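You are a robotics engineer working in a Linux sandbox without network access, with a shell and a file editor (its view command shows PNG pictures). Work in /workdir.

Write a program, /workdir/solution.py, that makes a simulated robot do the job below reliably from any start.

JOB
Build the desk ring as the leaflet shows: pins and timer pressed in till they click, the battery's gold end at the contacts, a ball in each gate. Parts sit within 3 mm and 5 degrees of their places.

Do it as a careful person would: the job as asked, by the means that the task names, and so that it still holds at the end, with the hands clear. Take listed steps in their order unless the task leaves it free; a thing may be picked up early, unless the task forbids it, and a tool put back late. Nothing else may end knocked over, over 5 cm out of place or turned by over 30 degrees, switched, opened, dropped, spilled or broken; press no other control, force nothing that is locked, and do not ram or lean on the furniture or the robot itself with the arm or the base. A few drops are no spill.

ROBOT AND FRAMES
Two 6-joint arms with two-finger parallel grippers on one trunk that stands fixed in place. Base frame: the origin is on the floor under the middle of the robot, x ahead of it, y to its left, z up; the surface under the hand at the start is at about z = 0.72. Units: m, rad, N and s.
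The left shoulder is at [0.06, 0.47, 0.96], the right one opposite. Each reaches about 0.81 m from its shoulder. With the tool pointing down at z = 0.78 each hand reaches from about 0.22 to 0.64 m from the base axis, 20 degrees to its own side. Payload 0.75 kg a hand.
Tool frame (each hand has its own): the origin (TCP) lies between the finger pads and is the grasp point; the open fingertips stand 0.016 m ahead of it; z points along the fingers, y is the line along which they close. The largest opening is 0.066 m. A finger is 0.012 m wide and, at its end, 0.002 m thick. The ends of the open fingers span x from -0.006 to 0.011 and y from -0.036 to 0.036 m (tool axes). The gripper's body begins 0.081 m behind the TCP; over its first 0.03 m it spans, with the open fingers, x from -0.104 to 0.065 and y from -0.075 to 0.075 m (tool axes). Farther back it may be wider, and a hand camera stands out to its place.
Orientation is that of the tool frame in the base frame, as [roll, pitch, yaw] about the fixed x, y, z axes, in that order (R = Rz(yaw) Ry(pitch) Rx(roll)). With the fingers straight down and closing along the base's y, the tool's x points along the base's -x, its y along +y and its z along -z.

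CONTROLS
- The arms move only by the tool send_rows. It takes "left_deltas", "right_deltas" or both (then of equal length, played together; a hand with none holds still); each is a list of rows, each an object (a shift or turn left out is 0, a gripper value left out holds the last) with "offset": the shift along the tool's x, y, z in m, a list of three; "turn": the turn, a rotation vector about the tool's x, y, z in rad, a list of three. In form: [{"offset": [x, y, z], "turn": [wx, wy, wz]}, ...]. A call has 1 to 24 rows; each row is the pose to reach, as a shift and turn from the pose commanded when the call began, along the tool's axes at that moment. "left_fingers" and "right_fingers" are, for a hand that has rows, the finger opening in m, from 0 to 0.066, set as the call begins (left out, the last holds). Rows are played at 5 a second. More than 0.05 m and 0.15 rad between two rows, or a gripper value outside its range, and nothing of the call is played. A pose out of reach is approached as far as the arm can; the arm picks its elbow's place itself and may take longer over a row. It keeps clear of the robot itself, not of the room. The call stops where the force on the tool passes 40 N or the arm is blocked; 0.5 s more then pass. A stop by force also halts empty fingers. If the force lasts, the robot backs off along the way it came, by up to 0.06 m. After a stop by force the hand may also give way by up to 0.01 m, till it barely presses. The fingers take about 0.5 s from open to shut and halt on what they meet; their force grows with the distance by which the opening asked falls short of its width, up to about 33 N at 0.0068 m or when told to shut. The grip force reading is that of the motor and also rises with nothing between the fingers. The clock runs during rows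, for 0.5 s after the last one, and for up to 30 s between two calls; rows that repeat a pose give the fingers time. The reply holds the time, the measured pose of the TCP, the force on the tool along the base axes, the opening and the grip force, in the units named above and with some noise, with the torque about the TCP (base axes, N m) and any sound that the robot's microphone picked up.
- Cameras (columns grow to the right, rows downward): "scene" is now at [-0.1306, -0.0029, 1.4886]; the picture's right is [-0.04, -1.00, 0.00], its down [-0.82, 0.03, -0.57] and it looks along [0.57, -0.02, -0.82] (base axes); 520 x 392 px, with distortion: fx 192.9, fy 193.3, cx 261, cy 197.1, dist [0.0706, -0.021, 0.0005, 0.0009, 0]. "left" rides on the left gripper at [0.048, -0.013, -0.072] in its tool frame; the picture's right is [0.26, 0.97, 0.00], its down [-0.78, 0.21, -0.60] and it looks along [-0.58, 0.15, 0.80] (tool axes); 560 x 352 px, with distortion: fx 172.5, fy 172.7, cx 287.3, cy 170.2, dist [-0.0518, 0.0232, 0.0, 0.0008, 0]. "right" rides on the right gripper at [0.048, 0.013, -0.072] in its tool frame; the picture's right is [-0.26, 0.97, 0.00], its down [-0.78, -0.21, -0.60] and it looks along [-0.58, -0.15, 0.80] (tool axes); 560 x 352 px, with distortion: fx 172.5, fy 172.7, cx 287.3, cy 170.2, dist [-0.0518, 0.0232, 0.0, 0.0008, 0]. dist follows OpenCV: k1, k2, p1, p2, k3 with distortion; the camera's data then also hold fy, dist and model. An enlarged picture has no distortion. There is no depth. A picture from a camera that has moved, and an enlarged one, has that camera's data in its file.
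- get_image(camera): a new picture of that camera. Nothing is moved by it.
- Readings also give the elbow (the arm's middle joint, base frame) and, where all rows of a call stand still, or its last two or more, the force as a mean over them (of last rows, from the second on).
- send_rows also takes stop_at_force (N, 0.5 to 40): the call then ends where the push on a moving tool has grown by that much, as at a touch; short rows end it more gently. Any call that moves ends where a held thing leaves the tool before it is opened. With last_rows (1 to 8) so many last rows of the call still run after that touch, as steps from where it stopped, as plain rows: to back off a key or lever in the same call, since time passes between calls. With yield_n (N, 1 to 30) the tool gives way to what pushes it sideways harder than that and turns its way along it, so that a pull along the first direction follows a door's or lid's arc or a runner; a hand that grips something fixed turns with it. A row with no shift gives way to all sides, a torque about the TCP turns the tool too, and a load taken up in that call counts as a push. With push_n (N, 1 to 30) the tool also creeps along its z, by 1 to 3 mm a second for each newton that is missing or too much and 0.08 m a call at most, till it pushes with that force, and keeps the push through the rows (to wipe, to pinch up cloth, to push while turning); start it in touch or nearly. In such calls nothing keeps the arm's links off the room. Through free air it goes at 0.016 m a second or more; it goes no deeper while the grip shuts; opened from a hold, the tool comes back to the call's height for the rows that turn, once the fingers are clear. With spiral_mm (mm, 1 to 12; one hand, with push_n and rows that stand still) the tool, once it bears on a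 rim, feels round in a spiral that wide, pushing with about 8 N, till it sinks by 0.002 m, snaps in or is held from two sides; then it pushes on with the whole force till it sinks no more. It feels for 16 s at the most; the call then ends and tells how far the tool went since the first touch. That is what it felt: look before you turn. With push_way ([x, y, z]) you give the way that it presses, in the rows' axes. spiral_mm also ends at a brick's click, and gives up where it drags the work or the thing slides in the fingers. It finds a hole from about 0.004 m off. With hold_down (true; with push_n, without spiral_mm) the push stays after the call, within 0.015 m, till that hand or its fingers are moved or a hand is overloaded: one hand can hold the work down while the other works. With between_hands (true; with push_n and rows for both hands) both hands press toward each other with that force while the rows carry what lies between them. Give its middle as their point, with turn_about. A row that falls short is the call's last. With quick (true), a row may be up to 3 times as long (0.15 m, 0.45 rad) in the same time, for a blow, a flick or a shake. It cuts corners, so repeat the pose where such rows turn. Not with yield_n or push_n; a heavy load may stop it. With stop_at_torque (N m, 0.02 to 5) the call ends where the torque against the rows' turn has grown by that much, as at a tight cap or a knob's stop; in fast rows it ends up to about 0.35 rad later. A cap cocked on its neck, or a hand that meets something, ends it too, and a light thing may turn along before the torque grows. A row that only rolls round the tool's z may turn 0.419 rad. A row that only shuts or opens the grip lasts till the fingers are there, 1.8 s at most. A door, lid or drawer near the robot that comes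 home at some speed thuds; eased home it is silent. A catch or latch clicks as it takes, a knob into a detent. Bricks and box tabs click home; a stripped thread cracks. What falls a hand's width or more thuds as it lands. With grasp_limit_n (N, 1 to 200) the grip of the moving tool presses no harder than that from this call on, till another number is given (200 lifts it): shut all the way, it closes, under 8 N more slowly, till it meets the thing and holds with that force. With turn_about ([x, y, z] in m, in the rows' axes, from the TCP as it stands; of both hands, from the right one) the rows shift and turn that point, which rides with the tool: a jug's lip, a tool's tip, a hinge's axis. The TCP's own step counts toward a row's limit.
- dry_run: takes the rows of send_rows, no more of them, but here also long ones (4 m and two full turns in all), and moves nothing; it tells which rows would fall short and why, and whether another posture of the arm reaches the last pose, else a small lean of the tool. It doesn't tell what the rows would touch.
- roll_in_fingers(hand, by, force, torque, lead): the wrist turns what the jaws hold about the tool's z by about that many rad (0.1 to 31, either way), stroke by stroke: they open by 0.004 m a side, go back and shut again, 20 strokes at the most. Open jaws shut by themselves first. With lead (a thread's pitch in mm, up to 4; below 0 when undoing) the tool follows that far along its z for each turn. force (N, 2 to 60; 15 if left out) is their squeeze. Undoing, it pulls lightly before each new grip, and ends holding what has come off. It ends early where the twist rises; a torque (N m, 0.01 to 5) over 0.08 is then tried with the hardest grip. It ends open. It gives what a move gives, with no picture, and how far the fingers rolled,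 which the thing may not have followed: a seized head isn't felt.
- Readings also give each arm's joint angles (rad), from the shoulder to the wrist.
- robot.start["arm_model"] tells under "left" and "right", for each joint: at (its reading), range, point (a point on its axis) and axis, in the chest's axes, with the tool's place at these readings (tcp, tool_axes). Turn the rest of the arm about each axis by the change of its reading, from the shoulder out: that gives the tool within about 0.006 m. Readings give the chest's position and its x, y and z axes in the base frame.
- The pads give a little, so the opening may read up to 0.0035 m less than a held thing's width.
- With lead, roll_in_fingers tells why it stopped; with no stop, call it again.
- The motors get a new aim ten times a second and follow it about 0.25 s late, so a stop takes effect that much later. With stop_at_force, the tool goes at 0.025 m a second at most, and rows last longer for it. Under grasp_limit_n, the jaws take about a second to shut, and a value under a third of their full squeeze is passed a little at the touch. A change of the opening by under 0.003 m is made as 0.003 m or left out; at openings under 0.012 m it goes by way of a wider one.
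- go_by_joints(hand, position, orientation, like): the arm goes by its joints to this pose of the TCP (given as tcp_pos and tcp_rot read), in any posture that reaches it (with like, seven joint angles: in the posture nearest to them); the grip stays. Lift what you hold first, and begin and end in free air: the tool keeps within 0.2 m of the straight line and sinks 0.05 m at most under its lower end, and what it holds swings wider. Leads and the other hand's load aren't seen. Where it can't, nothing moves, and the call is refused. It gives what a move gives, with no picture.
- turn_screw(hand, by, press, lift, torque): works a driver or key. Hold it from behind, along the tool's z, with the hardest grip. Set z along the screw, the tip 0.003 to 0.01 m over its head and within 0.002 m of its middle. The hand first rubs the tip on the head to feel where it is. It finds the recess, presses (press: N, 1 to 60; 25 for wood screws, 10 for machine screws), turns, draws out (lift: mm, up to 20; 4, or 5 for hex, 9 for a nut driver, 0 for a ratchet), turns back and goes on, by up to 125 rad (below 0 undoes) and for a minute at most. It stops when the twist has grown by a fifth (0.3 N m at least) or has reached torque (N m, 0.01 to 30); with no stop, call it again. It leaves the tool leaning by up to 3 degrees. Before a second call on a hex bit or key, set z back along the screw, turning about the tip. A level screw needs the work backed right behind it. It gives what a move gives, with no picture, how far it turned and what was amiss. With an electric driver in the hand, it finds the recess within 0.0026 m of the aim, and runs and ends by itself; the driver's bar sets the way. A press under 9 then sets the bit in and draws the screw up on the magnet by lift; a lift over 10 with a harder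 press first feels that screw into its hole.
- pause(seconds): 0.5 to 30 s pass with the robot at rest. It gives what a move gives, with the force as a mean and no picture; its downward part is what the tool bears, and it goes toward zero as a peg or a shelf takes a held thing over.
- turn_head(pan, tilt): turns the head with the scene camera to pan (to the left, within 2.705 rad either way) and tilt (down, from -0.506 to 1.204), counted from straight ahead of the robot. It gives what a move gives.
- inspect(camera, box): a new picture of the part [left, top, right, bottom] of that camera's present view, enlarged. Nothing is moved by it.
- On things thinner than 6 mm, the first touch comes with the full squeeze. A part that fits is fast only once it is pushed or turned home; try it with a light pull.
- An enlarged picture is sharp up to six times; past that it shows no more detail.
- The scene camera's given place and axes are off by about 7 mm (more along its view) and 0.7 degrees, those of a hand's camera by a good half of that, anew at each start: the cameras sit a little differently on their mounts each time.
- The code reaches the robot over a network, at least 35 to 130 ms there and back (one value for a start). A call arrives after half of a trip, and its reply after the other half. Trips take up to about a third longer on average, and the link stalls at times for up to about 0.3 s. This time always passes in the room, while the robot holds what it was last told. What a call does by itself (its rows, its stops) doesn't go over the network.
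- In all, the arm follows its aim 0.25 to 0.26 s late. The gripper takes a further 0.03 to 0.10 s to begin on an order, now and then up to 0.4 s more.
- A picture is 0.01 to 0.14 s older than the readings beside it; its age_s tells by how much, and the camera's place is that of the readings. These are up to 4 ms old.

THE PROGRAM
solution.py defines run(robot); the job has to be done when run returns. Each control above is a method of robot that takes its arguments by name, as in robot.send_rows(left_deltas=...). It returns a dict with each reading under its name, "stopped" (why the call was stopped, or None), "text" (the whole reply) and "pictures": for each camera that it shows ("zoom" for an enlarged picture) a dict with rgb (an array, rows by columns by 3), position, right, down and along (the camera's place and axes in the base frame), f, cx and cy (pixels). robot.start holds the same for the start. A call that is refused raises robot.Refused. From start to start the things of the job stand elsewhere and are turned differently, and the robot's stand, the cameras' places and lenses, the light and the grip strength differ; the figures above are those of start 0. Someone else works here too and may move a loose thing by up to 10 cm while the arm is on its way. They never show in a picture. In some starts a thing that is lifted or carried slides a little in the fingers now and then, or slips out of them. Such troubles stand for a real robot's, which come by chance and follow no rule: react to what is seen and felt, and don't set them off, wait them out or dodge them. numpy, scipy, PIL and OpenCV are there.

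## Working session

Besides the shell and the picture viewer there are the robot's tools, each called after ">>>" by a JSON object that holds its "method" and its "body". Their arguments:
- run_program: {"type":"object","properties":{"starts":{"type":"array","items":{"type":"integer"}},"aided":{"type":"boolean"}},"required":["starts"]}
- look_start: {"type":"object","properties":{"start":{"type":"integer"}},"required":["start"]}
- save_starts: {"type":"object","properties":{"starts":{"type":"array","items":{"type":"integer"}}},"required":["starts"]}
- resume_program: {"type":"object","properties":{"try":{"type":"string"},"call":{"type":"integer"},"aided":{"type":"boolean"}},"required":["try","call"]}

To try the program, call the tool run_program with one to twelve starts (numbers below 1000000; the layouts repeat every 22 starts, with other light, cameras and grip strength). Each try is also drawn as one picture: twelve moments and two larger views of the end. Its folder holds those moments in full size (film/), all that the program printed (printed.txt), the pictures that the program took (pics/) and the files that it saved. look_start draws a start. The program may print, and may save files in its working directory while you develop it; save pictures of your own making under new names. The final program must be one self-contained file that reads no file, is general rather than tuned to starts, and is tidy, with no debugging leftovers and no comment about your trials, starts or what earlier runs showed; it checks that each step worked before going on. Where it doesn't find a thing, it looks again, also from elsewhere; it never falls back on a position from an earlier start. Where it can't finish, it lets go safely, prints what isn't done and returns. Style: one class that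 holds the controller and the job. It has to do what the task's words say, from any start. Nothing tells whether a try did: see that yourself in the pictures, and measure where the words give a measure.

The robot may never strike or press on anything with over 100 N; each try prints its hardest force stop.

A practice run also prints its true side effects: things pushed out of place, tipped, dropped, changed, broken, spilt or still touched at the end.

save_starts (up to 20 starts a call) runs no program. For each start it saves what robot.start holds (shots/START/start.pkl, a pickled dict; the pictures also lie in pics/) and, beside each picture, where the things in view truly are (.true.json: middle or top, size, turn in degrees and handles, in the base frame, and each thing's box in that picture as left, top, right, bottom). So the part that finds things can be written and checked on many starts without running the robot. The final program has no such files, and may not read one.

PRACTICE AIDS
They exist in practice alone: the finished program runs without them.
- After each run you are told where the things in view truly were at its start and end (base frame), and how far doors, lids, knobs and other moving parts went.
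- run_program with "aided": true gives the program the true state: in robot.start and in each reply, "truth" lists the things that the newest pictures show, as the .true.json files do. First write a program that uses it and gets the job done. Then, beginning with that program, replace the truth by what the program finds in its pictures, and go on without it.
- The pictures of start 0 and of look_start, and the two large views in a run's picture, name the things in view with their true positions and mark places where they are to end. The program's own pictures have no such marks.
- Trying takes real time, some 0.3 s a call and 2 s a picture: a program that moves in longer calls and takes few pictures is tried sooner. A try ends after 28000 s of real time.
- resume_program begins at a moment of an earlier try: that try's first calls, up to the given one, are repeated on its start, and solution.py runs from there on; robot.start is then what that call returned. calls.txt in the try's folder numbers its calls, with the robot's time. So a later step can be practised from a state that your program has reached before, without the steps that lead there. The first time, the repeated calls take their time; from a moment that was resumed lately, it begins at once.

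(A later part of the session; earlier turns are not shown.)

View /workdir/tmp/m.png

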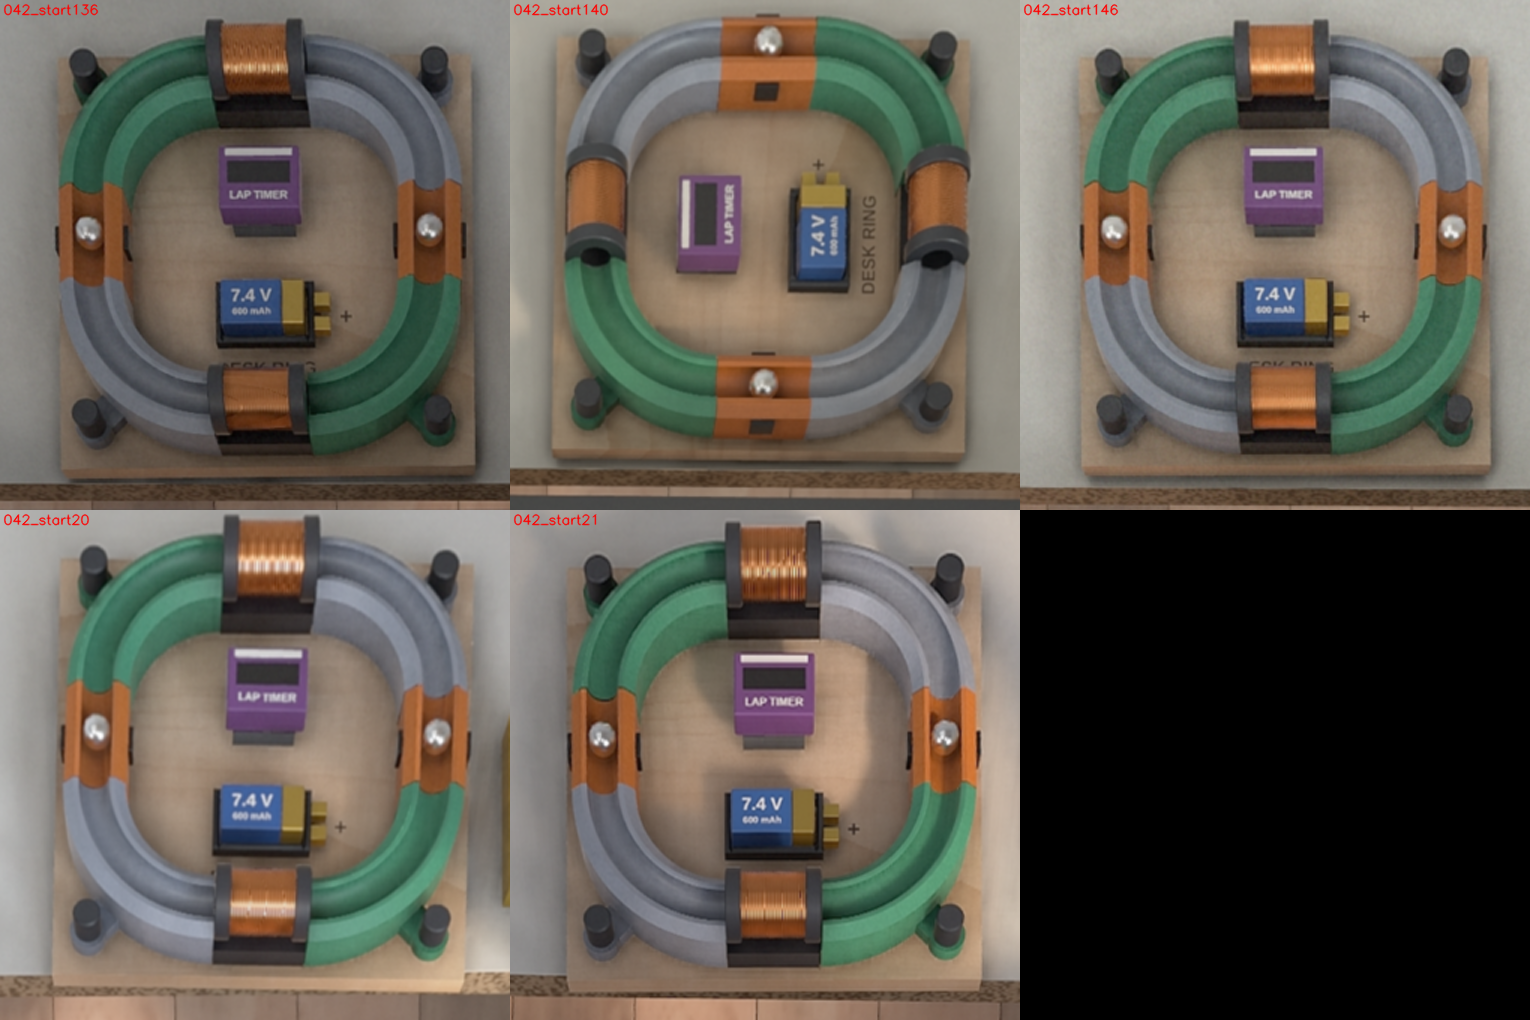

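>>> {"method": "run_program", "body": {"starts": [203,310,415,522,608]}}

```text
start 203: the program ran to its end; ended at 759 s after 440 calls; force stops 0; side effects: none; picture: runs/043_start203/film.png
truly, at the start (base frame, m): ring board middle [0.514, -0.065, 0.732], turned -92.0 degrees; coil block middle [0.579, -0.264, 0.743], turned -179.0 degrees; gate block middle [0.547, -0.341, 0.735], turned -105.0 degrees; coil block middle [0.702, -0.414, 0.743], turned -122.0 degrees; gate block middle [0.502, -0.461, 0.735], turned -177.0 degrees; grey ring curve middle [0.432, 0.198, 0.734], turned 166.0 degrees; green ring curve middle [0.44, 0.399, 0.734], turned 23.0 degrees; grey ring curve middle [0.591, 0.15, 0.734], turned -63.0 degrees; green ring curve middle [0.577, 0.376, 0.734], turned 95.0 degrees; runner ball middle [0.34, -0.184, 0.728], turned -8.0 degrees; runner ball middle [0.325, -0.305, 0.728], turned 25.0 degrees; battery pack middle [0.446, 0.28, 0.729], turned 0.0 degrees; ring pin middle [0.421, -0.244, 0.74], turned -89.0 degrees; ring pin middle [0.422, -0.292, 0.74], turned -89.0 degrees; ring pin middle [0.422, -0.34, 0.74], turned -89.0 degrees; ring pin middle [0.423, -0.388, 0.74], turned -89.0 degrees
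truly, at the end (base frame, m): ring board middle [0.413, -0.041, 0.732], turned -91.0 degrees; coil block middle [0.51, -0.044, 0.757], turned -91.0 degrees; gate block middle [0.41, -0.138, 0.748], turned -2.0 degrees; coil block middle [0.316, -0.038, 0.757], turned 89.0 degrees; gate block middle [0.415, 0.056, 0.748], turned -1.0 degrees; grey ring curve middle [0.491, -0.124, 0.748], turned -136.0 degrees; green ring curve middle [0.33, -0.119, 0.748], turned 134.0 degrees; grey ring curve middle [0.334, 0.041, 0.748], turned 43.0 degrees; green ring curve middle [0.495, 0.038, 0.748], turned -46.0 degrees; runner ball middle [0.41, -0.138, 0.76], turned 100.0 degrees; battery pack middle [0.378, -0.04, 0.743], turned -92.0 degrees; ring pin middle [0.31, -0.139, 0.742], turned -80.0 degrees; ring pin middle [0.511, -0.144, 0.742], turned -151.0 degrees; ring pin middle [0.315, 0.062, 0.742], turned -161.0 degrees; lap timer middle [0.444, -0.042, 0.749], turned -91.0 degrees; pin holder middle [0.396, -0.335, 0.73], turned -89.0 degrees
Looking again: a gate block is not where it was.
The desk ring is built.

start 310: the program ran to its end; ended at 1043 s after 556 calls; force stops 0; side effects: none; picture: runs/043_start310/film.png
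truly, at the start (base frame, m): ring board middle [0.571, 0.113, 0.732], turned -84.0 degrees; coil block middle [0.658, -0.129, 0.743], turned -78.0 degrees; gate block middle [0.589, -0.332, 0.735], turned 153.0 degrees; coil block middle [0.711, -0.238, 0.743], turned -49.0 degrees; gate block middle [0.588, -0.161, 0.735], turned -95.0 degrees; grey ring curve middle [0.395, 0.384, 0.734], turned 56.0 degrees; green ring curve middle [0.556, 0.35, 0.734], turned 113.0 degrees; grey ring curve middle [0.761, 0.387, 0.734], turned -35.0 degrees; green ring curve middle [0.615, 0.543, 0.734], turned -164.0 degrees; runner ball middle [0.364, -0.065, 0.728], turned 61.0 degrees; runner ball middle [0.37, -0.196, 0.728], turned -152.0 degrees; battery pack middle [0.376, 0.1, 0.729], turned 107.0 degrees; ring pin middle [0.397, 0.031, 0.728], turned 127.0 degrees; ring pin middle [0.478, -0.147, 0.74], turned -92.0 degrees; ring pin middle [0.476, -0.195, 0.74], turned -92.0 degrees; ring pin middle [0.597, -0.261, 0.728], turned -79.0 degrees
truly, at the end (base frame, m): ring board middle [0.456, 0.117, 0.732], turned -89.0 degrees; coil block middle [0.553, 0.119, 0.757], turned -89.0 degrees; gate block middle [0.458, 0.02, 0.748], turned -179.0 degrees; coil block middle [0.359, 0.115, 0.757], turned -88.0 degrees; gate block middle [0.454, 0.214, 0.749], turned 1.0 degrees; grey ring curve middle [0.538, 0.037, 0.748], turned -134.0 degrees; green ring curve middle [0.536, 0.199, 0.748], turned -44.0 degrees; grey ring curve middle [0.374, 0.196, 0.748], turned 46.0 degrees; green ring curve middle [0.377, 0.035, 0.748], turned 136.0 degrees; runner ball middle [0.454, 0.214, 0.76], turned 0.0 degrees; battery pack middle [0.421, 0.117, 0.743], turned -89.0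 degrees; ring pin middle [0.555, 0.219, 0.742], turned 43.0 degrees; ring pin middle [0.354, 0.216, 0.742], turned 136.0 degrees; lap timer middle [0.488, 0.118, 0.749], turned -89.0 degrees
Looking again: the pin did not click.
The desk ring is built.

start 415: the program ran to its end; ended at 909 s after 496 calls; force stops 0; side effects: none; picture: runs/043_start415/film.png
truly, at the start (base frame, m): ring board middle [0.536, -0.006, 0.732], turned -86.0 degrees; coil block middle [0.649, -0.234, 0.743], turned -108.0 degrees; gate block middle [0.559, -0.261, 0.735], turned -179.0 degrees; coil block middle [0.705, -0.373, 0.743], turned 141.0 degrees; gate block middle [0.546, -0.376, 0.735], turned -3.0 degrees; grey ring curve middle [0.407, 0.362, 0.734], turned 35.0 degrees; green ring curve middle [0.566, 0.268, 0.734], turned -126.0 degrees; grey ring curve middle [0.404, 0.208, 0.734], turned -36.0 degrees; green ring curve middle [0.65, 0.434, 0.734], turned 5.0 degrees; runner ball middle [0.414, -0.188, 0.748], turned 172.0 degrees; runner ball middle [0.417, -0.31, 0.748], turned 132.0 degrees; battery pack middle [0.538, 0.425, 0.729], turned 111.0 degrees; ring pin middle [0.521, -0.207, 0.728], turned 115.0 degrees; ring pin middle [0.463, -0.234, 0.74], turned -90.0 degrees; ring pin middle [0.464, -0.282, 0.74], turned -90.0 degrees; ring pin middle [0.464, -0.33, 0.74], turned -90.0 degrees
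truly, at the end (base frame, m): ring board middle [0.46, -0.013, 0.732], turned -91.0 degrees; coil block middle [0.557, -0.015, 0.757], turned -91.0 degrees; gate block middle [0.461, 0.084, 0.749], turned 0.0 degrees; coil block middle [0.363, -0.012, 0.757], turned 89.0 degrees; gate block middle [0.459, -0.11, 0.749], turned 179.0 degrees; grey ring curve middle [0.539, -0.095, 0.748], turned -136.0 degrees; green ring curve middle [0.378, -0.093, 0.748], turned 134.0 degrees; grey ring curve middle [0.381, 0.068, 0.748], turned 44.0 degrees; green ring curve middle [0.542, 0.066, 0.748], turned -47.0 degrees; runner ball middle [0.461, 0.084, 0.76], turned -80.0 degrees; runner ball middle [0.459, -0.11, 0.76], turned 106.0 degrees; battery pack middle [0.427, -0.013, 0.743], turned -91.0 degrees; ring pin middle [0.562, 0.086, 0.742], turned 74.0 degrees; ring pin middle [0.361, 0.089, 0.742], turned -155.0 degrees; ring pin middle [0.358, -0.112, 0.742], turned -168.0 degrees; ring pin middle [0.559, -0.115, 0.742], turned 105.0 degrees
Looking again: the fingers did not close on what they were to take.
The desk ring is built.

start 522: the program ran to its end; ended at 934 s after 504 calls; force stops 0; side effects: none; picture: runs/043_start522/film.png
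truly, at the start (base frame, m): ring board middle [0.495, 0.0, 0.732], turned -90.0 degrees; coil block middle [0.544, -0.285, 0.743], turned -12.0 degrees; gate block middle [0.545, -0.199, 0.735], turned -148.0 degrees; coil block middle [0.657, -0.28, 0.743], turned 161.0 degrees; gate block middle [0.513, -0.389, 0.735], turned -154.0 degrees; grey ring curve middle [0.468, 0.218, 0.734], turned -60.0 degrees; green ring curve middle [0.394, 0.364, 0.734], turned -180.0 degrees; grey ring curve middle [0.59, 0.22, 0.734], turned 92.0 degrees; green ring curve middle [0.638, 0.388, 0.734], turned -43.0 degrees; runner ball middle [0.326, -0.238, 0.728], turned -81.0 degrees; runner ball middle [0.378, -0.276, 0.748], turned -140.0 degrees; battery pack middle [0.407, 0.451, 0.729], turned 110.0 degrees; ring pin middle [0.42, -0.185, 0.74], turned -90.0 degrees; ring pin middle [0.42, -0.233, 0.74], turned -90.0 degrees; ring pin middle [0.42, -0.281, 0.74], turned -90.0 degrees; ring pin middle [0.376, -0.471, 0.728], turned -55.0 degrees
truly, at the end (base frame, m): ring board middle [0.412, 0.017, 0.732], turned -90.0 degrees; coil block middle [0.509, 0.017, 0.757], turned -90.0 degrees; gate block middle [0.412, -0.079, 0.749], turned -180.0 degrees; coil block middle [0.315, 0.018, 0.757], turned -90.0 degrees; gate block middle [0.412, 0.115, 0.749], turned 0.0 degrees; grey ring curve middle [0.493, -0.063, 0.748], turned -136.0 degrees; green ring curve middle [0.493, 0.098, 0.748], turned -45.0 degrees; grey ring curve middle [0.332, 0.098, 0.748], turned 45.0 degrees; green ring curve middle [0.331, -0.063, 0.748], turned 135.0 degrees; runner ball middle [0.412, 0.114, 0.76], turned -11.0 degrees; runner ball middle [0.412, -0.079, 0.76], turned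 20.0 degrees; battery pack middle [0.377, 0.018, 0.743], turned -90.0 degrees; ring pin middle [0.512, -0.083, 0.742], turned 11.0 degrees; ring pin middle [0.311, -0.083, 0.742], turned -74.0 degrees; ring pin middle [0.312, 0.118, 0.742], turned 130.0 degrees; ring pin middle [0.513, 0.118, 0.742], turned 42.0 degrees
Looking again: the board is not where it was.
The desk ring is built.

start 608: the program ran to its end; ended at 959 s after 522 calls; force stops 0; side effects: none; picture: runs/043_start608/film.png
truly, at the start (base frame, m): ring board middle [0.456, 0.013, 0.732], turned -88.0 degrees; coil block middle [0.702, -0.246, 0.743], turned -8.0 degrees; gate block middle [0.457, -0.183, 0.735], turned -53.0 degrees; coil block middle [0.456, -0.445, 0.743], turned 123.0 degrees; gate block middle [0.495, -0.303, 0.735], turned -124.0 degrees; grey ring curve middle [0.326, 0.247, 0.734], turned -88.0 degrees; green ring curve middle [0.431, 0.241, 0.734], turned -99.0 degrees; grey ring curve middle [0.547, 0.24, 0.734], turned -92.0 degrees; green ring curve middle [0.521, 0.409, 0.734], turned -72.0 degrees; runner ball middle [0.287, -0.126, 0.728], turned 97.0 degrees; runner ball middle [0.283, -0.211, 0.728], turned 95.0 degrees; battery pack middle [0.313, 0.396, 0.729], turned 78.0 degrees; ring pin middle [0.337, -0.14, 0.728], turned 133.0 degrees; ring pin middle [0.37, -0.233, 0.74], turned -90.0 degrees; ring pin middle [0.37, -0.281, 0.74], turned -90.0 degrees; ring pin middle [0.419, -0.259, 0.728], turned 161.0 degrees
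truly, at the end (base frame, m): ring board middle [0.375, 0.018, 0.732], turned -89.0 degrees; coil block middle [0.277, 0.017, 0.757], turned 91.0 degrees; gate block middle [0.376, -0.078, 0.749], turned 0.0 degrees; coil block middle [0.472, 0.019, 0.757], turned 91.0 degrees; gate block middle [0.374, 0.115, 0.749], turned 0.0 degrees; grey ring curve middle [0.293, 0.098, 0.748], turned 46.0 degrees; green ring curve middle [0.455, 0.099, 0.748], turned -44.0 degrees; grey ring curve middle [0.457, -0.062, 0.748], turned -134.0 degrees; green ring curve middle [0.295, -0.063, 0.748], turned 136.0 degrees; runner ball middle [0.374, 0.115, 0.76], turned 8.0 degrees; battery pack middle [0.341, 0.019, 0.743], turned -90.0 degrees; ring pin middle [0.474, 0.12, 0.742], turned 74.0 degrees; ring pin middle [0.476, -0.081, 0.742], turned -115.0 degrees; ring pin middle [0.275, -0.083, 0.742], turned -10.0 degrees; ring pin middle [0.273, 0.118, 0.742], turned -129.0 degrees; lap timer middle [0.407, 0.018, 0.749], turned -89.0 degrees
Looking again: a coil block is not where it was.
The desk ring is built.
```

View /workdir/tmp/m.png

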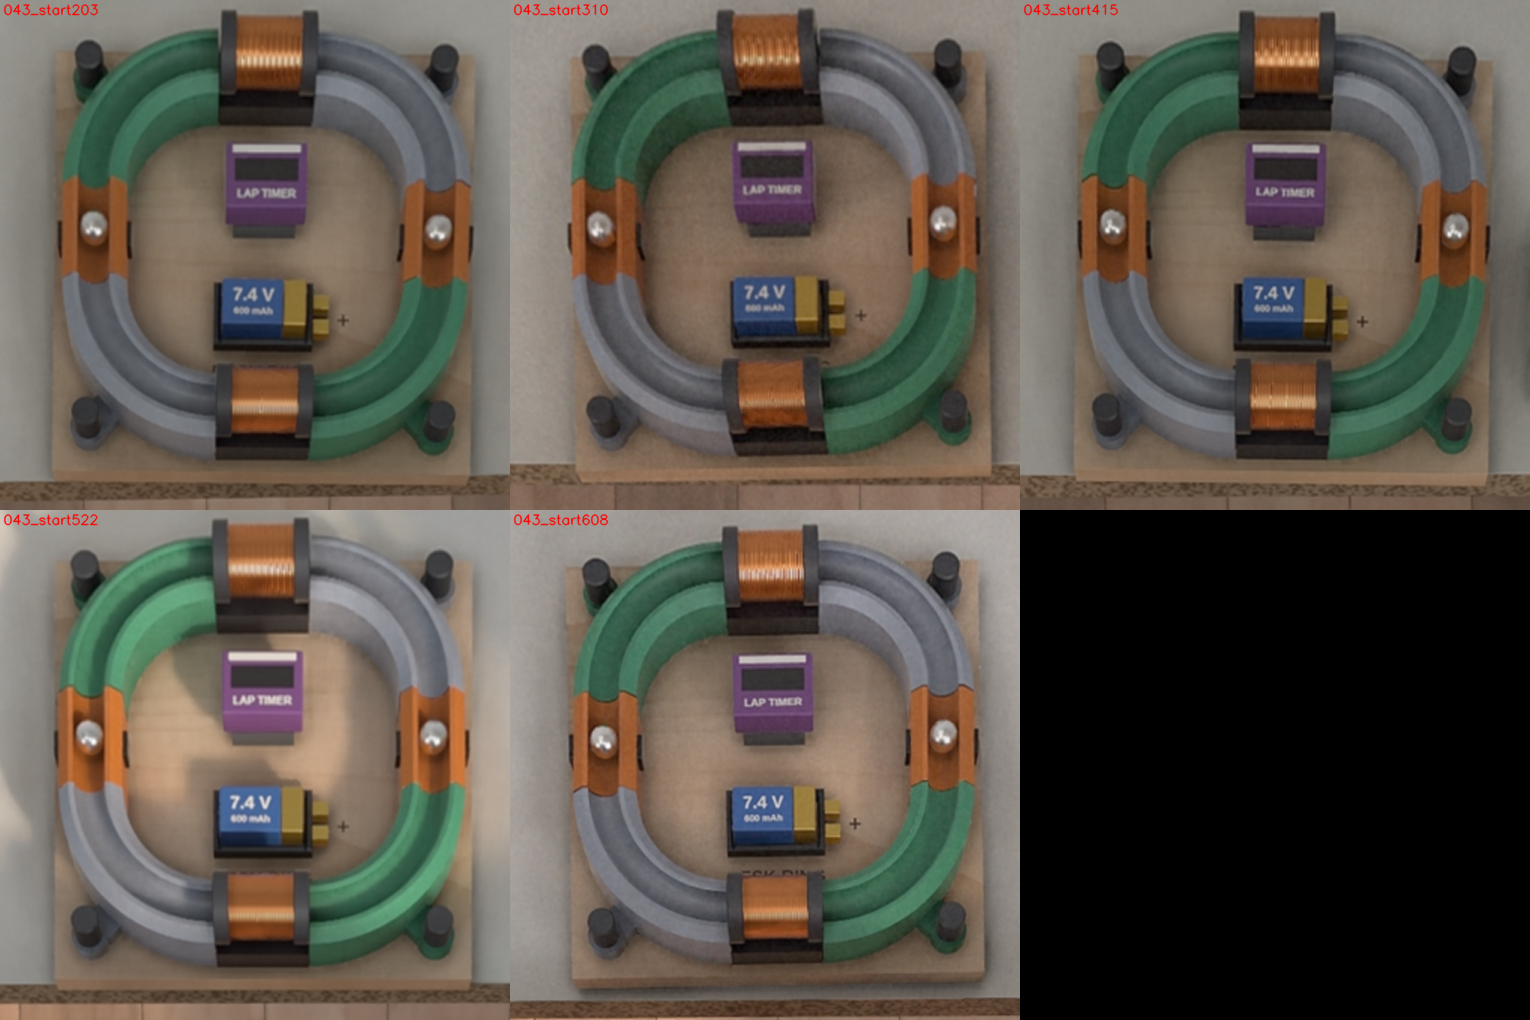

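View /workdir/runs/043_start310/film.png

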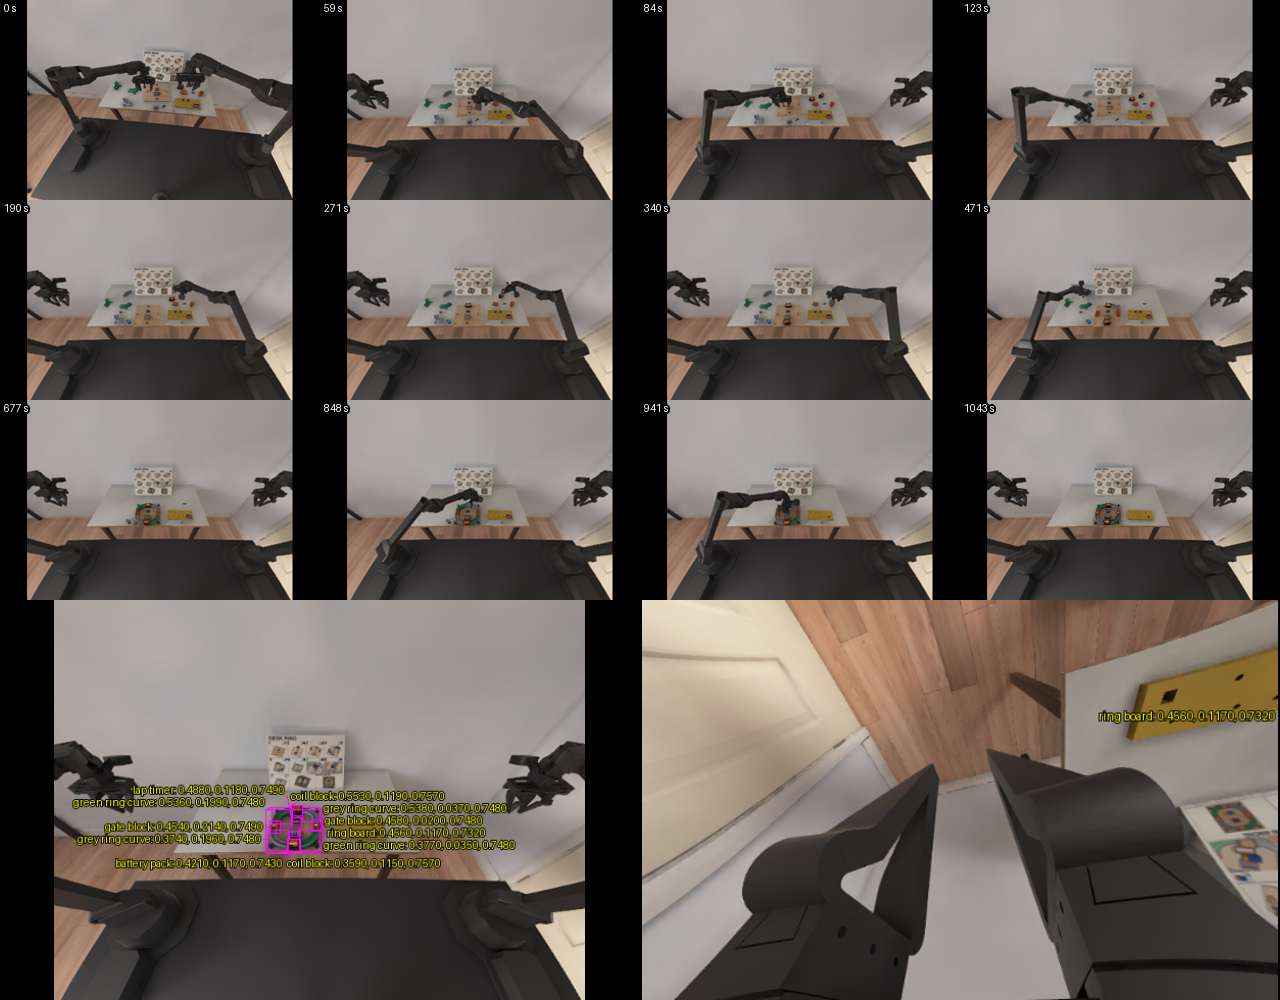

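```bash
cd /workdir && wc -l src/*.py && cat src/i_job.py | head -420
```

```text
     5 src/0_head.py
    79 src/a_geom.py
   111 src/b_shape.py
   203 src/c_parts.py
   271 src/d_view.py
   181 src/e_find.py
    75 src/f_kin.py
   158 src/g_plan.py
   222 src/h_control.py
   641 src/i_job.py
     6 src/z_run.py
  1952 total

    # ------------------------------------------------------------ what stands where

    def things(self, *without):
        return [thing for thing in (self.board, self.tray, self.leaflet, *self.parts)
                if thing.pose is not None and not any(thing is other for other in without)]

    def ground(self, *without):
        return ground_of(self.table, self.things(*without))

    def ground_under(self, part):
        """The ground without a part; a hand that saw the part a little sunk in it sees all things that much lower."""
        ground = self.ground(part)
        depth = -headroom(cv2.erode(ground[0], disc(3)), part.pose[None], part.kind.footing)[0]
        return {margin: heights - np.float32(depth * (0 < depth < 4 * MM)) for margin, heights in ground.items()}

    def loose(self, kind):
        return [part for part in self.parts if part.kind is kind and part.seat is None]

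    def seated(self, kind):
        return [part for part in self.parts if part.kind is kind and part.seat is not None]

    def open_seats(self, kind):
        taken = [part.seat for part in self.seated(kind)]
        return [number for number in range(len(kind.seats)) if number not in taken]

    def missing(self, kind):
        return len(self.open_seats(kind)) - len(self.loose(kind))

    def vacant(self, poses, kind):
        """Those of these poses in which no part of the kind is known to be."""
        middles = [apply(part.pose, kind.centre) for part in self.things() if part.kind is kind]
        return [pose for pose in poses
                if all(np.linalg.norm(apply(pose, kind.centre) - middle) > 0.014 for middle in middles)]

    def fixture_under(self, pose):
        for fixture in (self.board, self.tray):
            if (np.abs(apply(inverse(fixture.pose), pose[:3, 3])[:2]) < fixture.kind.shape.corners[:, :2].max(0)).all():
                return fixture
        return None

    def set_fixture(self, fixture, pose):
        """Note where the board or the tray stands now; what is on it goes along."""
        pose = levelled(pose, fixture.pose[2, 3])
        for part in self.things(self.board, self.tray, self.leaflet):
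            if self.fixture_under(part.pose) is fixture:
                part.pose = pose @ inverse(fixture.pose) @ part.pose
        fixture.pose = pose

    def widen_table(self, *things):
        """The table reaches to the sides at least as far as these things lie."""
        sides = [thing.pose[1, 3] for thing in (self.board, *things)]
        self.table = np.maximum(self.table, table_map(self.edge, min(sides) - 0.03, max(sides) + 0.03))

    def update_assembly(self):
        """The board and the parts that are home on it, as one shape."""
        solids = list(self.board.kind.solids)
        for part in self.parts:
            if part.home:
                seat = part.kind.seats[part.seat]
                solids += [moved(solid, frame(seat[:3, :3], seat[:3, 3] / MM)) for solid in part.kind.solids]
        self.assembly = make_shape(solids, 2.5)

    def mosaic(self, camera, pose):
        """An overhead view of the table, from enlarged pictures of a camera."""
        wide = make_view(self.robot.start['pictures'][camera], pose)
        points = lattice(0.37, 0.68, 0, step=0.02) + (0.58, 0, TABLE)
        at = pixels_of(wide, points[in_picture(wide, points)])
        size = wide.size * max(wide.focal[0] * SURVEY_SCALE / (pose[2, 3] - TABLE) / 1.3, 1 / 6)
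        views = []
        for cell in np.unique((at - at.min(0)) // (0.93 * size), axis=0):
            corner = np.clip(at.min(0) + (0.93 * cell - 0.035) * size, 0, wide.size - size)
            tile = [round(v) for v in np.r_[corner, corner + size]]
            views.append(make_view(self.call('inspect', camera=camera, box=tile)['pictures']['zoom'], pose))
        return overhead(views, np.array([0.2, -0.68]), np.array([0.95, 0.68]))

    def survey(self):
        """Look the table over with the head's camera: keep what is still there, and find the rest."""
        for arm in self.arms:
            self.park(arm)
        self.call('turn_head', pan=0.0, tilt=0.8)
        pose = told_pose(self.call('get_image', camera='scene')['pictures']['scene'])
        first = self.head_error is None
        view = self.mosaic('scene', pose if first else self.head_error @ pose)
        if first:
            self.get_bearings(view)
        for fixture, shape in ((self.board, self.assembly), (self.tray, self.tray.kind.shape)):
            kind = Record(**{**vars(fixture.kind), 'shape': shape})
            if not still_there(view, kind, fixture.pose, 0.8):
                pose = find_fixture(view, kind, on_table(view, self.edge))
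                if pose is not None:
                    self.set_fixture(fixture, pose)
        if self.troubles % 3 == 2:
            self.parts = [part for part in self.parts if part.seat is not None]
        self.parts = [part for part in self.parts if still_there(*behind([view], self.things(part)), part.kind,
                                                                 part.pose, 0.55 if part.home else 0.85)]
        if self.troubles % 4 < 3:
            self.find_missing(view, 2)
        if first:
            self.widen_table(*self.things())
        self.update_assembly()

    def calibrate(self, arms):
        """Calibrate these arms on the board; that holds only if the board has stayed where it was meanwhile."""
        stood = self.board.pose
        for arm in arms:
            self.calibrate_arm(arm)
        self.survey()
        for arm in arms:
            arm.calibrated = self.board.pose is stood

    def get_bearings(self, view):
        """Find the fixtures and the table's edge; the level board tells how the head's camera is off."""
        pose = find_fixture(view, self.board.kind, view.shown, rise=0.015, lean=0.012)
        if pose is None:
            raise RuntimeError('the board is not in sight')
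        pose = fit([view], self.board.kind.shape, pose, (0.01, 0.01, 0.012, 0.012, 0.012, 0.1), (2, 1.5, 1, 1)).pose
        self.board.pose = levelled(pose, BOARD_TOP)
        error = self.board.pose @ inverse(pose)
        view.pose = error @ view.pose
        self.edge = near_edge(view, self.board.pose)
        self.tray.pose = find_fixture(view, self.tray.kind, on_table(view, self.edge))
        if self.tray.pose is None:
            raise RuntimeError('the tray is not in sight')
        self.leaflet.pose = find_leaflet(view, self.leaflet.kind, self.board.pose)
        self.head_error, self.table = error, table_map(self.edge, *self.board.pose[1, 3] + np.array([-0.2, 0.2]))

    def find_missing(self, view, margin):
        """Look in an overhead view for the parts whose places aren't known, the plainest kinds first."""
        free = on_table(view, self.edge)
        for thing in self.things():
            shape = thing.kind.shape
            bare = (shape.colours == thing.kind.colour) & (thing is self.board or thing is self.tray)
            free &= ~cover(view, apply(thing.pose, shape.triangles[~bare]), margin + 4 * (thing is self.leaflet))
        heights = ground_of(np.full(MAP_SIZE, TABLE, np.float32), [self.board, self.tray])[0]
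        for kind in 2 * sorted(self.kinds, key=lambda kind: PLAINEST_FIRST.index(kind.colour)):
            if self.missing(kind):
                places = self.vacant([*self.goals(kind), *(self.tray.pose @ nest for nest in kind.nests)], kind)
                for pose in find_parts(view, kind, self.missing(kind), self.things(), free, heights, places):
                    self.parts.append(Record(kind=kind, pose=pose, seat=None, home=False, examined=False))
                    free &= ~cover(view, apply(pose, kind.shape.triangles))

    def scan(self, ahead, arm):
        """Look for missing parts with a hand's camera, on the part of the table that it sees steeply."""
        self.travel(arm, pointing((ahead, -0.25 * arm.sign, 1.0), 0), fingers=0.066)
        view = self.mosaic(arm.name, self.grip(arm) @ arm.camera)
        view.shown &= np.linalg.norm(np.indices(view.size).T - view.centre, axis=2) < 1.2 * view.focal[0]
        view.shown &= ~cover(view, apply(self.grip(arm), make_shape(finger_pair(66, 2), 100).triangles))
        self.find_missing(view, 8)

    # ------------------------------------------------------------ close looks

    def measure_fixture(self, fixture, views):
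        """Fit the board or the tray in close views; gives its pose as this hand sees it."""
        shape = self.assembly if fixture is self.board else fixture.kind.shape
        views = behind(views, [thing for thing in self.things(fixture) if thing.seat is None or not thing.home])
        found = refind(views[::-1], shape, fixture.pose, 0.012, 0.08, 0.005)
        if found.quality < 0.35:
            raise RuntimeError(f'the {fixture.kind.name} is not where it was')
        self.set_fixture(fixture, found.pose)
        return found.pose

    def measure_part(self, arm, part, reach=0.012, doubt=0.55):
        """Fit a part that lies under the hand, and try it tipped if the fit is in doubt; gives the views."""
        shape, guesses, mirrors = part.kind.shape, [part.pose], part.kind.name == 'ball'
        if part.kind.name == 'pin' and abs(part.pose[2, 2]) < 0.5:
            guesses.append(turned(part.pose, (0, 0, 0.025), np.pi * UP))
        views = [self.look(arm, apply(part.pose, shape.middle), shape.radius + reach), self.look(arm)]
        close = behind(views[:1], self.things(part))
        found = max((refind(close, shape, guess, reach, 0.25, 0.05) for guess in guesses), key=edges_met)
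        if found.quality < doubt and not mirrors:
            other = refind_tipped(close, part.kind, part.pose, reach)
            found = other if other.quality > max(0.5, 1.15 * found.quality) else found
        if found.quality < (0.22 if mirrors else 0.4) or found.count < 25:
            self.parts = [other for other in self.parts if other is not part]
            raise RuntimeError(f'a {part.kind.name} is not where it was')
        part.pose = label_up(views[0], found.pose) if part.kind.name == 'battery' else found.pose
        self.widen_table(part)
        return views

    def measure_neighbours(self, part, views):
        for thing in self.things(part, self.board, self.leaflet):
            near = np.linalg.norm(apply(thing.pose, thing.kind.footing) - part.pose[:3, 3], axis=1).min()
            if thing.seat is None and near < part.kind.shape.radius + 0.04:
                found = refind(behind(views[::-1], self.things(thing)), thing.kind.shape, thing.pose, 0.008, 0.1)
                if found.quality > 0.55 and found.count > 20:
                    thing.pose = displaced(thing.pose, difference(found.pose, thing.pose) * (1, 1, 0, 0, 0, 1))

    def measure_hold(self, arm, around):
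        """Fit the part in the fingers, in views that also show what lies round a point; gives the views."""
        kind, grip = arm.holding.kind, self.grip(arm)
        middle = apply(grip @ inverse(arm.hold), kind.shape.middle)
        radius = kind.shape.radius + 0.008 + 0.3 * np.linalg.norm(around - middle)
        views = [self.look(arm, 0.7 * middle + 0.3 * around, radius), self.look(arm)]
        holds = [arm.hold, arm.square_hold] if self.held_askew(arm) else [arm.hold]
        found = refind_held(behind(views[:1], self.things(self.leaflet)), kind, grip @ inverse(np.array(holds)), grip)
        arm.sure = found.quality > 0.48
        if arm.sure:
            arm.hold = inverse(found.pose) @ grip
        return behind(views, [Record(kind=kind, pose=grip @ inverse(arm.hold))])

    def held_askew(self, arm):
        return abs(arm.hold[:3, 1] @ arm.square_hold[:3, 1]) < 0.995

    # ------------------------------------------------------------ taking and putting

    def approach(self, arm, *goals, **options):
        """Come down along a line on which nothing should be met. Empty fingers that end beside it come down anew."""
        start, allowance = self.grip(arm), np.eye(4)
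        for last in (arm.holding, False, True):
            self.line(arm, *(allowance @ goal for goal in goals), **options)
            miss = (goals[-1] - self.grip(arm))[:3, 3]
            if np.linalg.norm(miss[:2]) > 0.008 or not -0.0045 < miss[2] < 0.014:
                raise RuntimeError(f'something is in the way of the {arm.name} hand')
            if last or np.linalg.norm(miss[:2]) < 2.4 * MM and miss[2] < 4.5 * MM:
                return
            self.line(arm, start)
            allowance = shift(0.6 * miss) @ allowance

    def reach_for(self, arm, grip, opening):
        self.approach(arm, drawn_back(grip, 0.035), drawn_back(grip, 0.004), grip, step=0.01, fingers=opening)

    def close_on(self, arm, width, opening):
        self.set_fingers(arm, 0)
        if abs(self.opening(arm) - width) > 0.005:
            self.let_go(arm, opening)
            raise RuntimeError('the fingers did not close on what they were to take')

    def check_grasp(self, arm):
        part = arm.holding
        if self.opening(arm) < 0.003:
            self.parts, arm.holding = [other for other in self.parts if other is not part], None
            raise RuntimeError(f'the {part.kind.name} has slipped out')

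    def let_go(self, arm, opening):
        arm.holding = None
        self.set_fingers(arm, opening)
        self.line(arm, drawn_back(self.grip(arm), 0.01), drawn_back(self.grip(arm), HOVER))

    def take(self, leg):
        """Take a part as planned. False if, seen from close by, it can't be taken that way."""
        arm, part, hold = leg.arm, leg.part, leg.hold @ leg.skew
        self.travel(arm, drawn_back(part.pose @ leg.turn @ hold, HOVER), fingers=min(leg.opening + 0.02, 0.066))
        self.measure_neighbours(part, self.measure_part(arm, part))
        grip = part.pose @ leg.turn @ hold
        (cost,), (opening,) = rate_grips(arm, grip[None], leg.width[None], self.ground_under(part))
        if cost > leg.cost + 4.5:
            arm.mishaps.append(grip)
            return False
        self.reach_for(arm, grip, opening)
        self.close_on(arm, leg.width, opening)
        arm.holding, arm.hold, arm.square_hold, arm.sure = part, hold, leg.hold, True
        arm.origin, arm.tries, part.pose = part.pose, 0, None
        self.line(arm, shift(0, 0, 0.02) @ grip, shift(0, 0, HOVER) @ grip)
        return True

    def rate_turns(self, arm, pose, ground):
        """For each turn in which the held part can be put to a pose: the cost, and how wide the fingers may open."""
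        turns = arm.holding.kind.turns
        return rate_grips(arm, pose @ turns @ arm.hold, np.full(len(turns), self.opening(arm) + MM), ground)

    def best_turn(self, arm, pose):
        costs, openings = self.rate_turns(arm, pose, self.ground())
        if costs.min() == np.inf:
            raise RuntimeError(f'the {arm.holding.kind.name} is held in a way that does not suit its place')
        return arm.holding.kind.turns[costs.argmin()], openings[costs.argmin()]

    def put(self, arm, pose):
        """Put the held part down at a pose, which may be a seat or a hole in the tray."""
        part, kind, fixture = arm.holding, arm.holding.kind, self.fixture_under(pose)
        seat = self.seat_at(kind, shift(0, 0, -kind.release) @ pose)
        way, opening = self.best_turn(arm, pose)
        self.travel(arm, shift(0, 0, HOVER) @ pose @ way @ arm.hold)
        self.check_grasp(arm)
        views = self.measure_hold(arm, pose[:3, 3])
        goal, self.clicked = pose, False
        if fixture:
            place = inverse(fixture.pose) @ pose
            goal, pose = self.measure_fixture(fixture, views) @ place, fixture.pose @ place
        if seat is not None and not arm.sure:
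            raise RuntimeError(f'the {kind.name} is not held as it was taken')
        if seat is None and not (kind.name == 'pin' and pose[2, 2] > 0.9):
            self.approach(arm, shift(0, 0, 0.012) @ goal @ way @ arm.hold, step=0.01)
            self.line(arm, goal @ way @ arm.hold, step=0.006, push=-1.5 * UP)
        else:
            self.insert(arm, goal @ shift(0, 0, -kind.release * (seat is not None)), way)
        if seat is not None and (self.clicked or kind.name not in PRESSED):
            pose = self.board.pose @ kind.seats[seat]
        elif seat is not None and kind.name == 'pin':
            pose = self.pin_in_hole(arm, pose)
        part.pose, part.examined = pose, False
        self.let_go(arm, opening)
        self.check_put(arm, part)

    def insert(self, arm, seat, way):
        """Lead the held part into a seat; if it comes to bear on the rim, feel for the way in."""
        name, release = arm.holding.kind.name, arm.holding.kind.release
        *entry, goal = [seat @ shift(point) @ way @ arm.hold for point in (*arm.holding.kind.entry, release * UP)]

        def held_up():
            return (self.grip(arm) - goal)[2, 3] > (3 if name == 'battery' else 2) * MM and not self.clicked

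        self.approach(arm, *entry, step=0.01)
        self.line(arm, goal, step=0.003, push=-SEATING_PUSH[name] * UP if name in SEATING_PUSH else None)
        if name != 'ball' and held_up():
            self.send(arm, [arm.aim] * 2, push_n=17 if name == 'timer' else 10, spiral_mm=4,
                      push_way=(-self.grip(arm)[2, :3]).tolist())
            if name == 'pin' and held_up():
                raise RuntimeError('the pin has not found its hole')

    def pin_in_hole(self, arm, pose):
        """Before a pin is let go, see that it stands in its hole; gives its pose."""
        board = self.measure_fixture(self.board, self.measure_hold(arm, pose[:3, 3]))
        seen = self.board.pose @ inverse(board) @ self.grip(arm) @ inverse(arm.hold)
        if self.seat_at(arm.holding.kind, seen, 0.008) is None:
            raise RuntimeError('the pin has not found its hole')
        return seen

    def seat_at(self, kind, pose, above=0.0, slack=1):
        """The open seat on which a part in this pose sits, or over which it stands by no more than this."""
        play = slack * np.array(SEAT_PLAY.get(kind.name, (2 * MM, 3.5 * DEG)))
        for number in self.open_seats(kind):
            off = inverse(self.board.pose @ kind.seats[number]) @ pose
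            middle = apply(off, kind.shape.middle) - kind.shape.middle
            middle[2] -= np.clip(middle[2], -3 * MM, above)
            angle = np.arccos(((np.einsum('ij,kij->k', off[:3, :3], kind.turns[:, :3, :3]).max() - 1) / 2).clip(-1, 1))
            if np.linalg.norm(middle) < play[0] and angle < play[1]:
                return number
        return None

    def check_put(self, arm, part):
        """See where a part has come to lie, and whether that is a seat; a click speaks for that."""
        pressed = part.kind.name in PRESSED
        views, part.examined = self.measure_part(arm, part, 0.01, 0.55 if pressed else 0.8), True
        if self.fixture_under(part.pose) is self.board:
            seen = part.pose
            board = self.measure_fixture(self.board, views)
            part.pose = self.board.pose @ inverse(board) @ seen
            part.seat = self.seat_at(part.kind, part.pose, 0.01 * pressed, 2 if pressed and self.clicked else 1)
            if part.seat is not None and (self.clicked or not pressed):
                self.mark_home(part)
        else:
            self.measure_neighbours(part, views)

    def mark_home(self, part):
        part.home, part.pose = True, self.board.pose @ part.kind.seats[part.seat]
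        self.update_assembly()

    def carry(self, parts, goals):
        """Carry one of these parts one leg on the way to one of the goals."""
        under_way = [part for part in parts if part is self.last or self.fixture_under(part.pose) is self.board]
        parts = under_way or parts
        ground = self.ground(*under_way)
        leg = next_leg(self.arms, parts, [self.ground_under(part) for part in parts], goals,
                       lambda: self.stops(parts, ground), ground)
        if leg is None:
            self.get_at(parts)
        elif self.take(leg):
            self.last = leg.part
            self.visited.append(leg.to)
            self.put(leg.arm, leg.to)

    def get_at(self, parts):
        """No way is known for these parts: look at them closely, take away what lies by one, or draw one along."""
        kind, bare = parts[0].kind, ground_of(self.table, [])
        handy = [part for part in parts if grip_table(self.arms, kind, [part.pose], bare).costs.min() < np.inf]
        for part in handy:
            if not part.examined:
                return self.examine(part)
        self.troubles += 1
        others = [other for other in self.parts if other.seat is None and other.kind is not kind]
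        gaps = [min((np.linalg.norm(other.pose[:3, 3] - part.pose[:3, 3]) for part in handy), default=1)
                for other in others]
        if min(gaps, default=1) < 0.09 and self.troubles % 3:
            return self.clear_away(others[np.argmin(gaps)], self.board.pose)
        part = parts[self.troubles % len(parts)]
        if kind.name != 'ball' and not self.fixture_under(part.pose):
            return self.draw_along(part)
        if not part.examined:
            return self.examine(part)
        raise RuntimeError(f'no hand can get a {kind.name} to its place')

    def handier_step(self, part):
        """A short clear way over the table, at whose end a part is easier to take."""
        kind, ground, middle = part.kind, self.ground(part), apply(part.pose, part.kind.shape.middle)
        steps = lattice(0.06, 0.06, 0, step=0.02)
        room = [headroom(ground[2], shift(share * steps) @ part.pose, kind.footing) for share in (0.4, 0.7, 1)]
        borne = self.table[cells(middle + steps - (kind.shape.radius, 0, 0))] > TABLE - MM
        steps = steps[steps.any(1) & borne & (np.min(room, 0) > -4 * MM)]
        if not len(steps):
            raise RuntimeError(f'the {kind.name} is hemmed in')
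        costs = grip_table(self.arms, kind, shift(steps) @ part.pose, ground).costs.min((1, 2))
        reach = np.min([np.linalg.norm((middle + steps - arm.shoulder)[:, :2], axis=1) for arm in self.arms], 0)
        return steps[np.argmin(np.minimum(costs, 20) + 80 * np.abs(reach - 0.45) + 30 * np.linalg.norm(steps, axis=1))]

    def draw_along(self, part):
        """Lay shut fingertips on a part, as near its middle as they reach, and draw it to a handier place."""
        step, middle = self.handier_step(part), apply(part.pose, part.kind.shape.middle)
        own, points = ground_of(self.table, [part]), middle + lattice(0.04, 0.04, 0, step=0.004)
        points = points[cv2.erode(own[0], disc(3))[cells(points)] > TABLE + 5 * MM]
        points[:, 2] = own[2][cells(points)] + 2 * MM
        off_middle = np.linalg.norm((points - middle + 0.006 * unit(step))[:, :2], axis=1)
        arm, tip = self.fingertips_at(points, 500 * off_middle, part)
        rolls = np.arange(-6, 7) * 0.08
        ends = shift(step) @ tip @ FINGERTIPS @ about('y', rolls) @ inverse(FINGERTIPS)
        costs = rate_shut(arm, ends, self.ground(part)) + 4 * np.abs(rolls)
        if costs.min() == np.inf:
            raise RuntimeError(f'no hand can draw the {part.kind.name} along')
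        self.travel(arm, shift(0, 0, 0.05) @ tip, fingers=0.05)
        self.measure_part(arm, part)
        tip, end = shift(apply(part.pose, part.kind.shape.middle) - middle) @ np.array([tip, ends[costs.argmin()]])
        self.line(arm, shift(0, 0, 0.02) @ tip, shift(0, 0, 0.006) @ tip, step=0.005, fingers=0)
        self.line(arm, tip, step=0.003, push=-2.5 * UP)
        self.line(arm, end, step=0.004, load=-3.5 * UP)
        self.line(arm, shift(0, 0, 0.05) @ end)
        self.parts = [other for other in self.parts if other is not part]
        self.survey()

    def free_holes(self, kind, ground):
        holes = [self.tray.pose @ nest for nest in kind.nests] if kind.name == 'pin' else []
```

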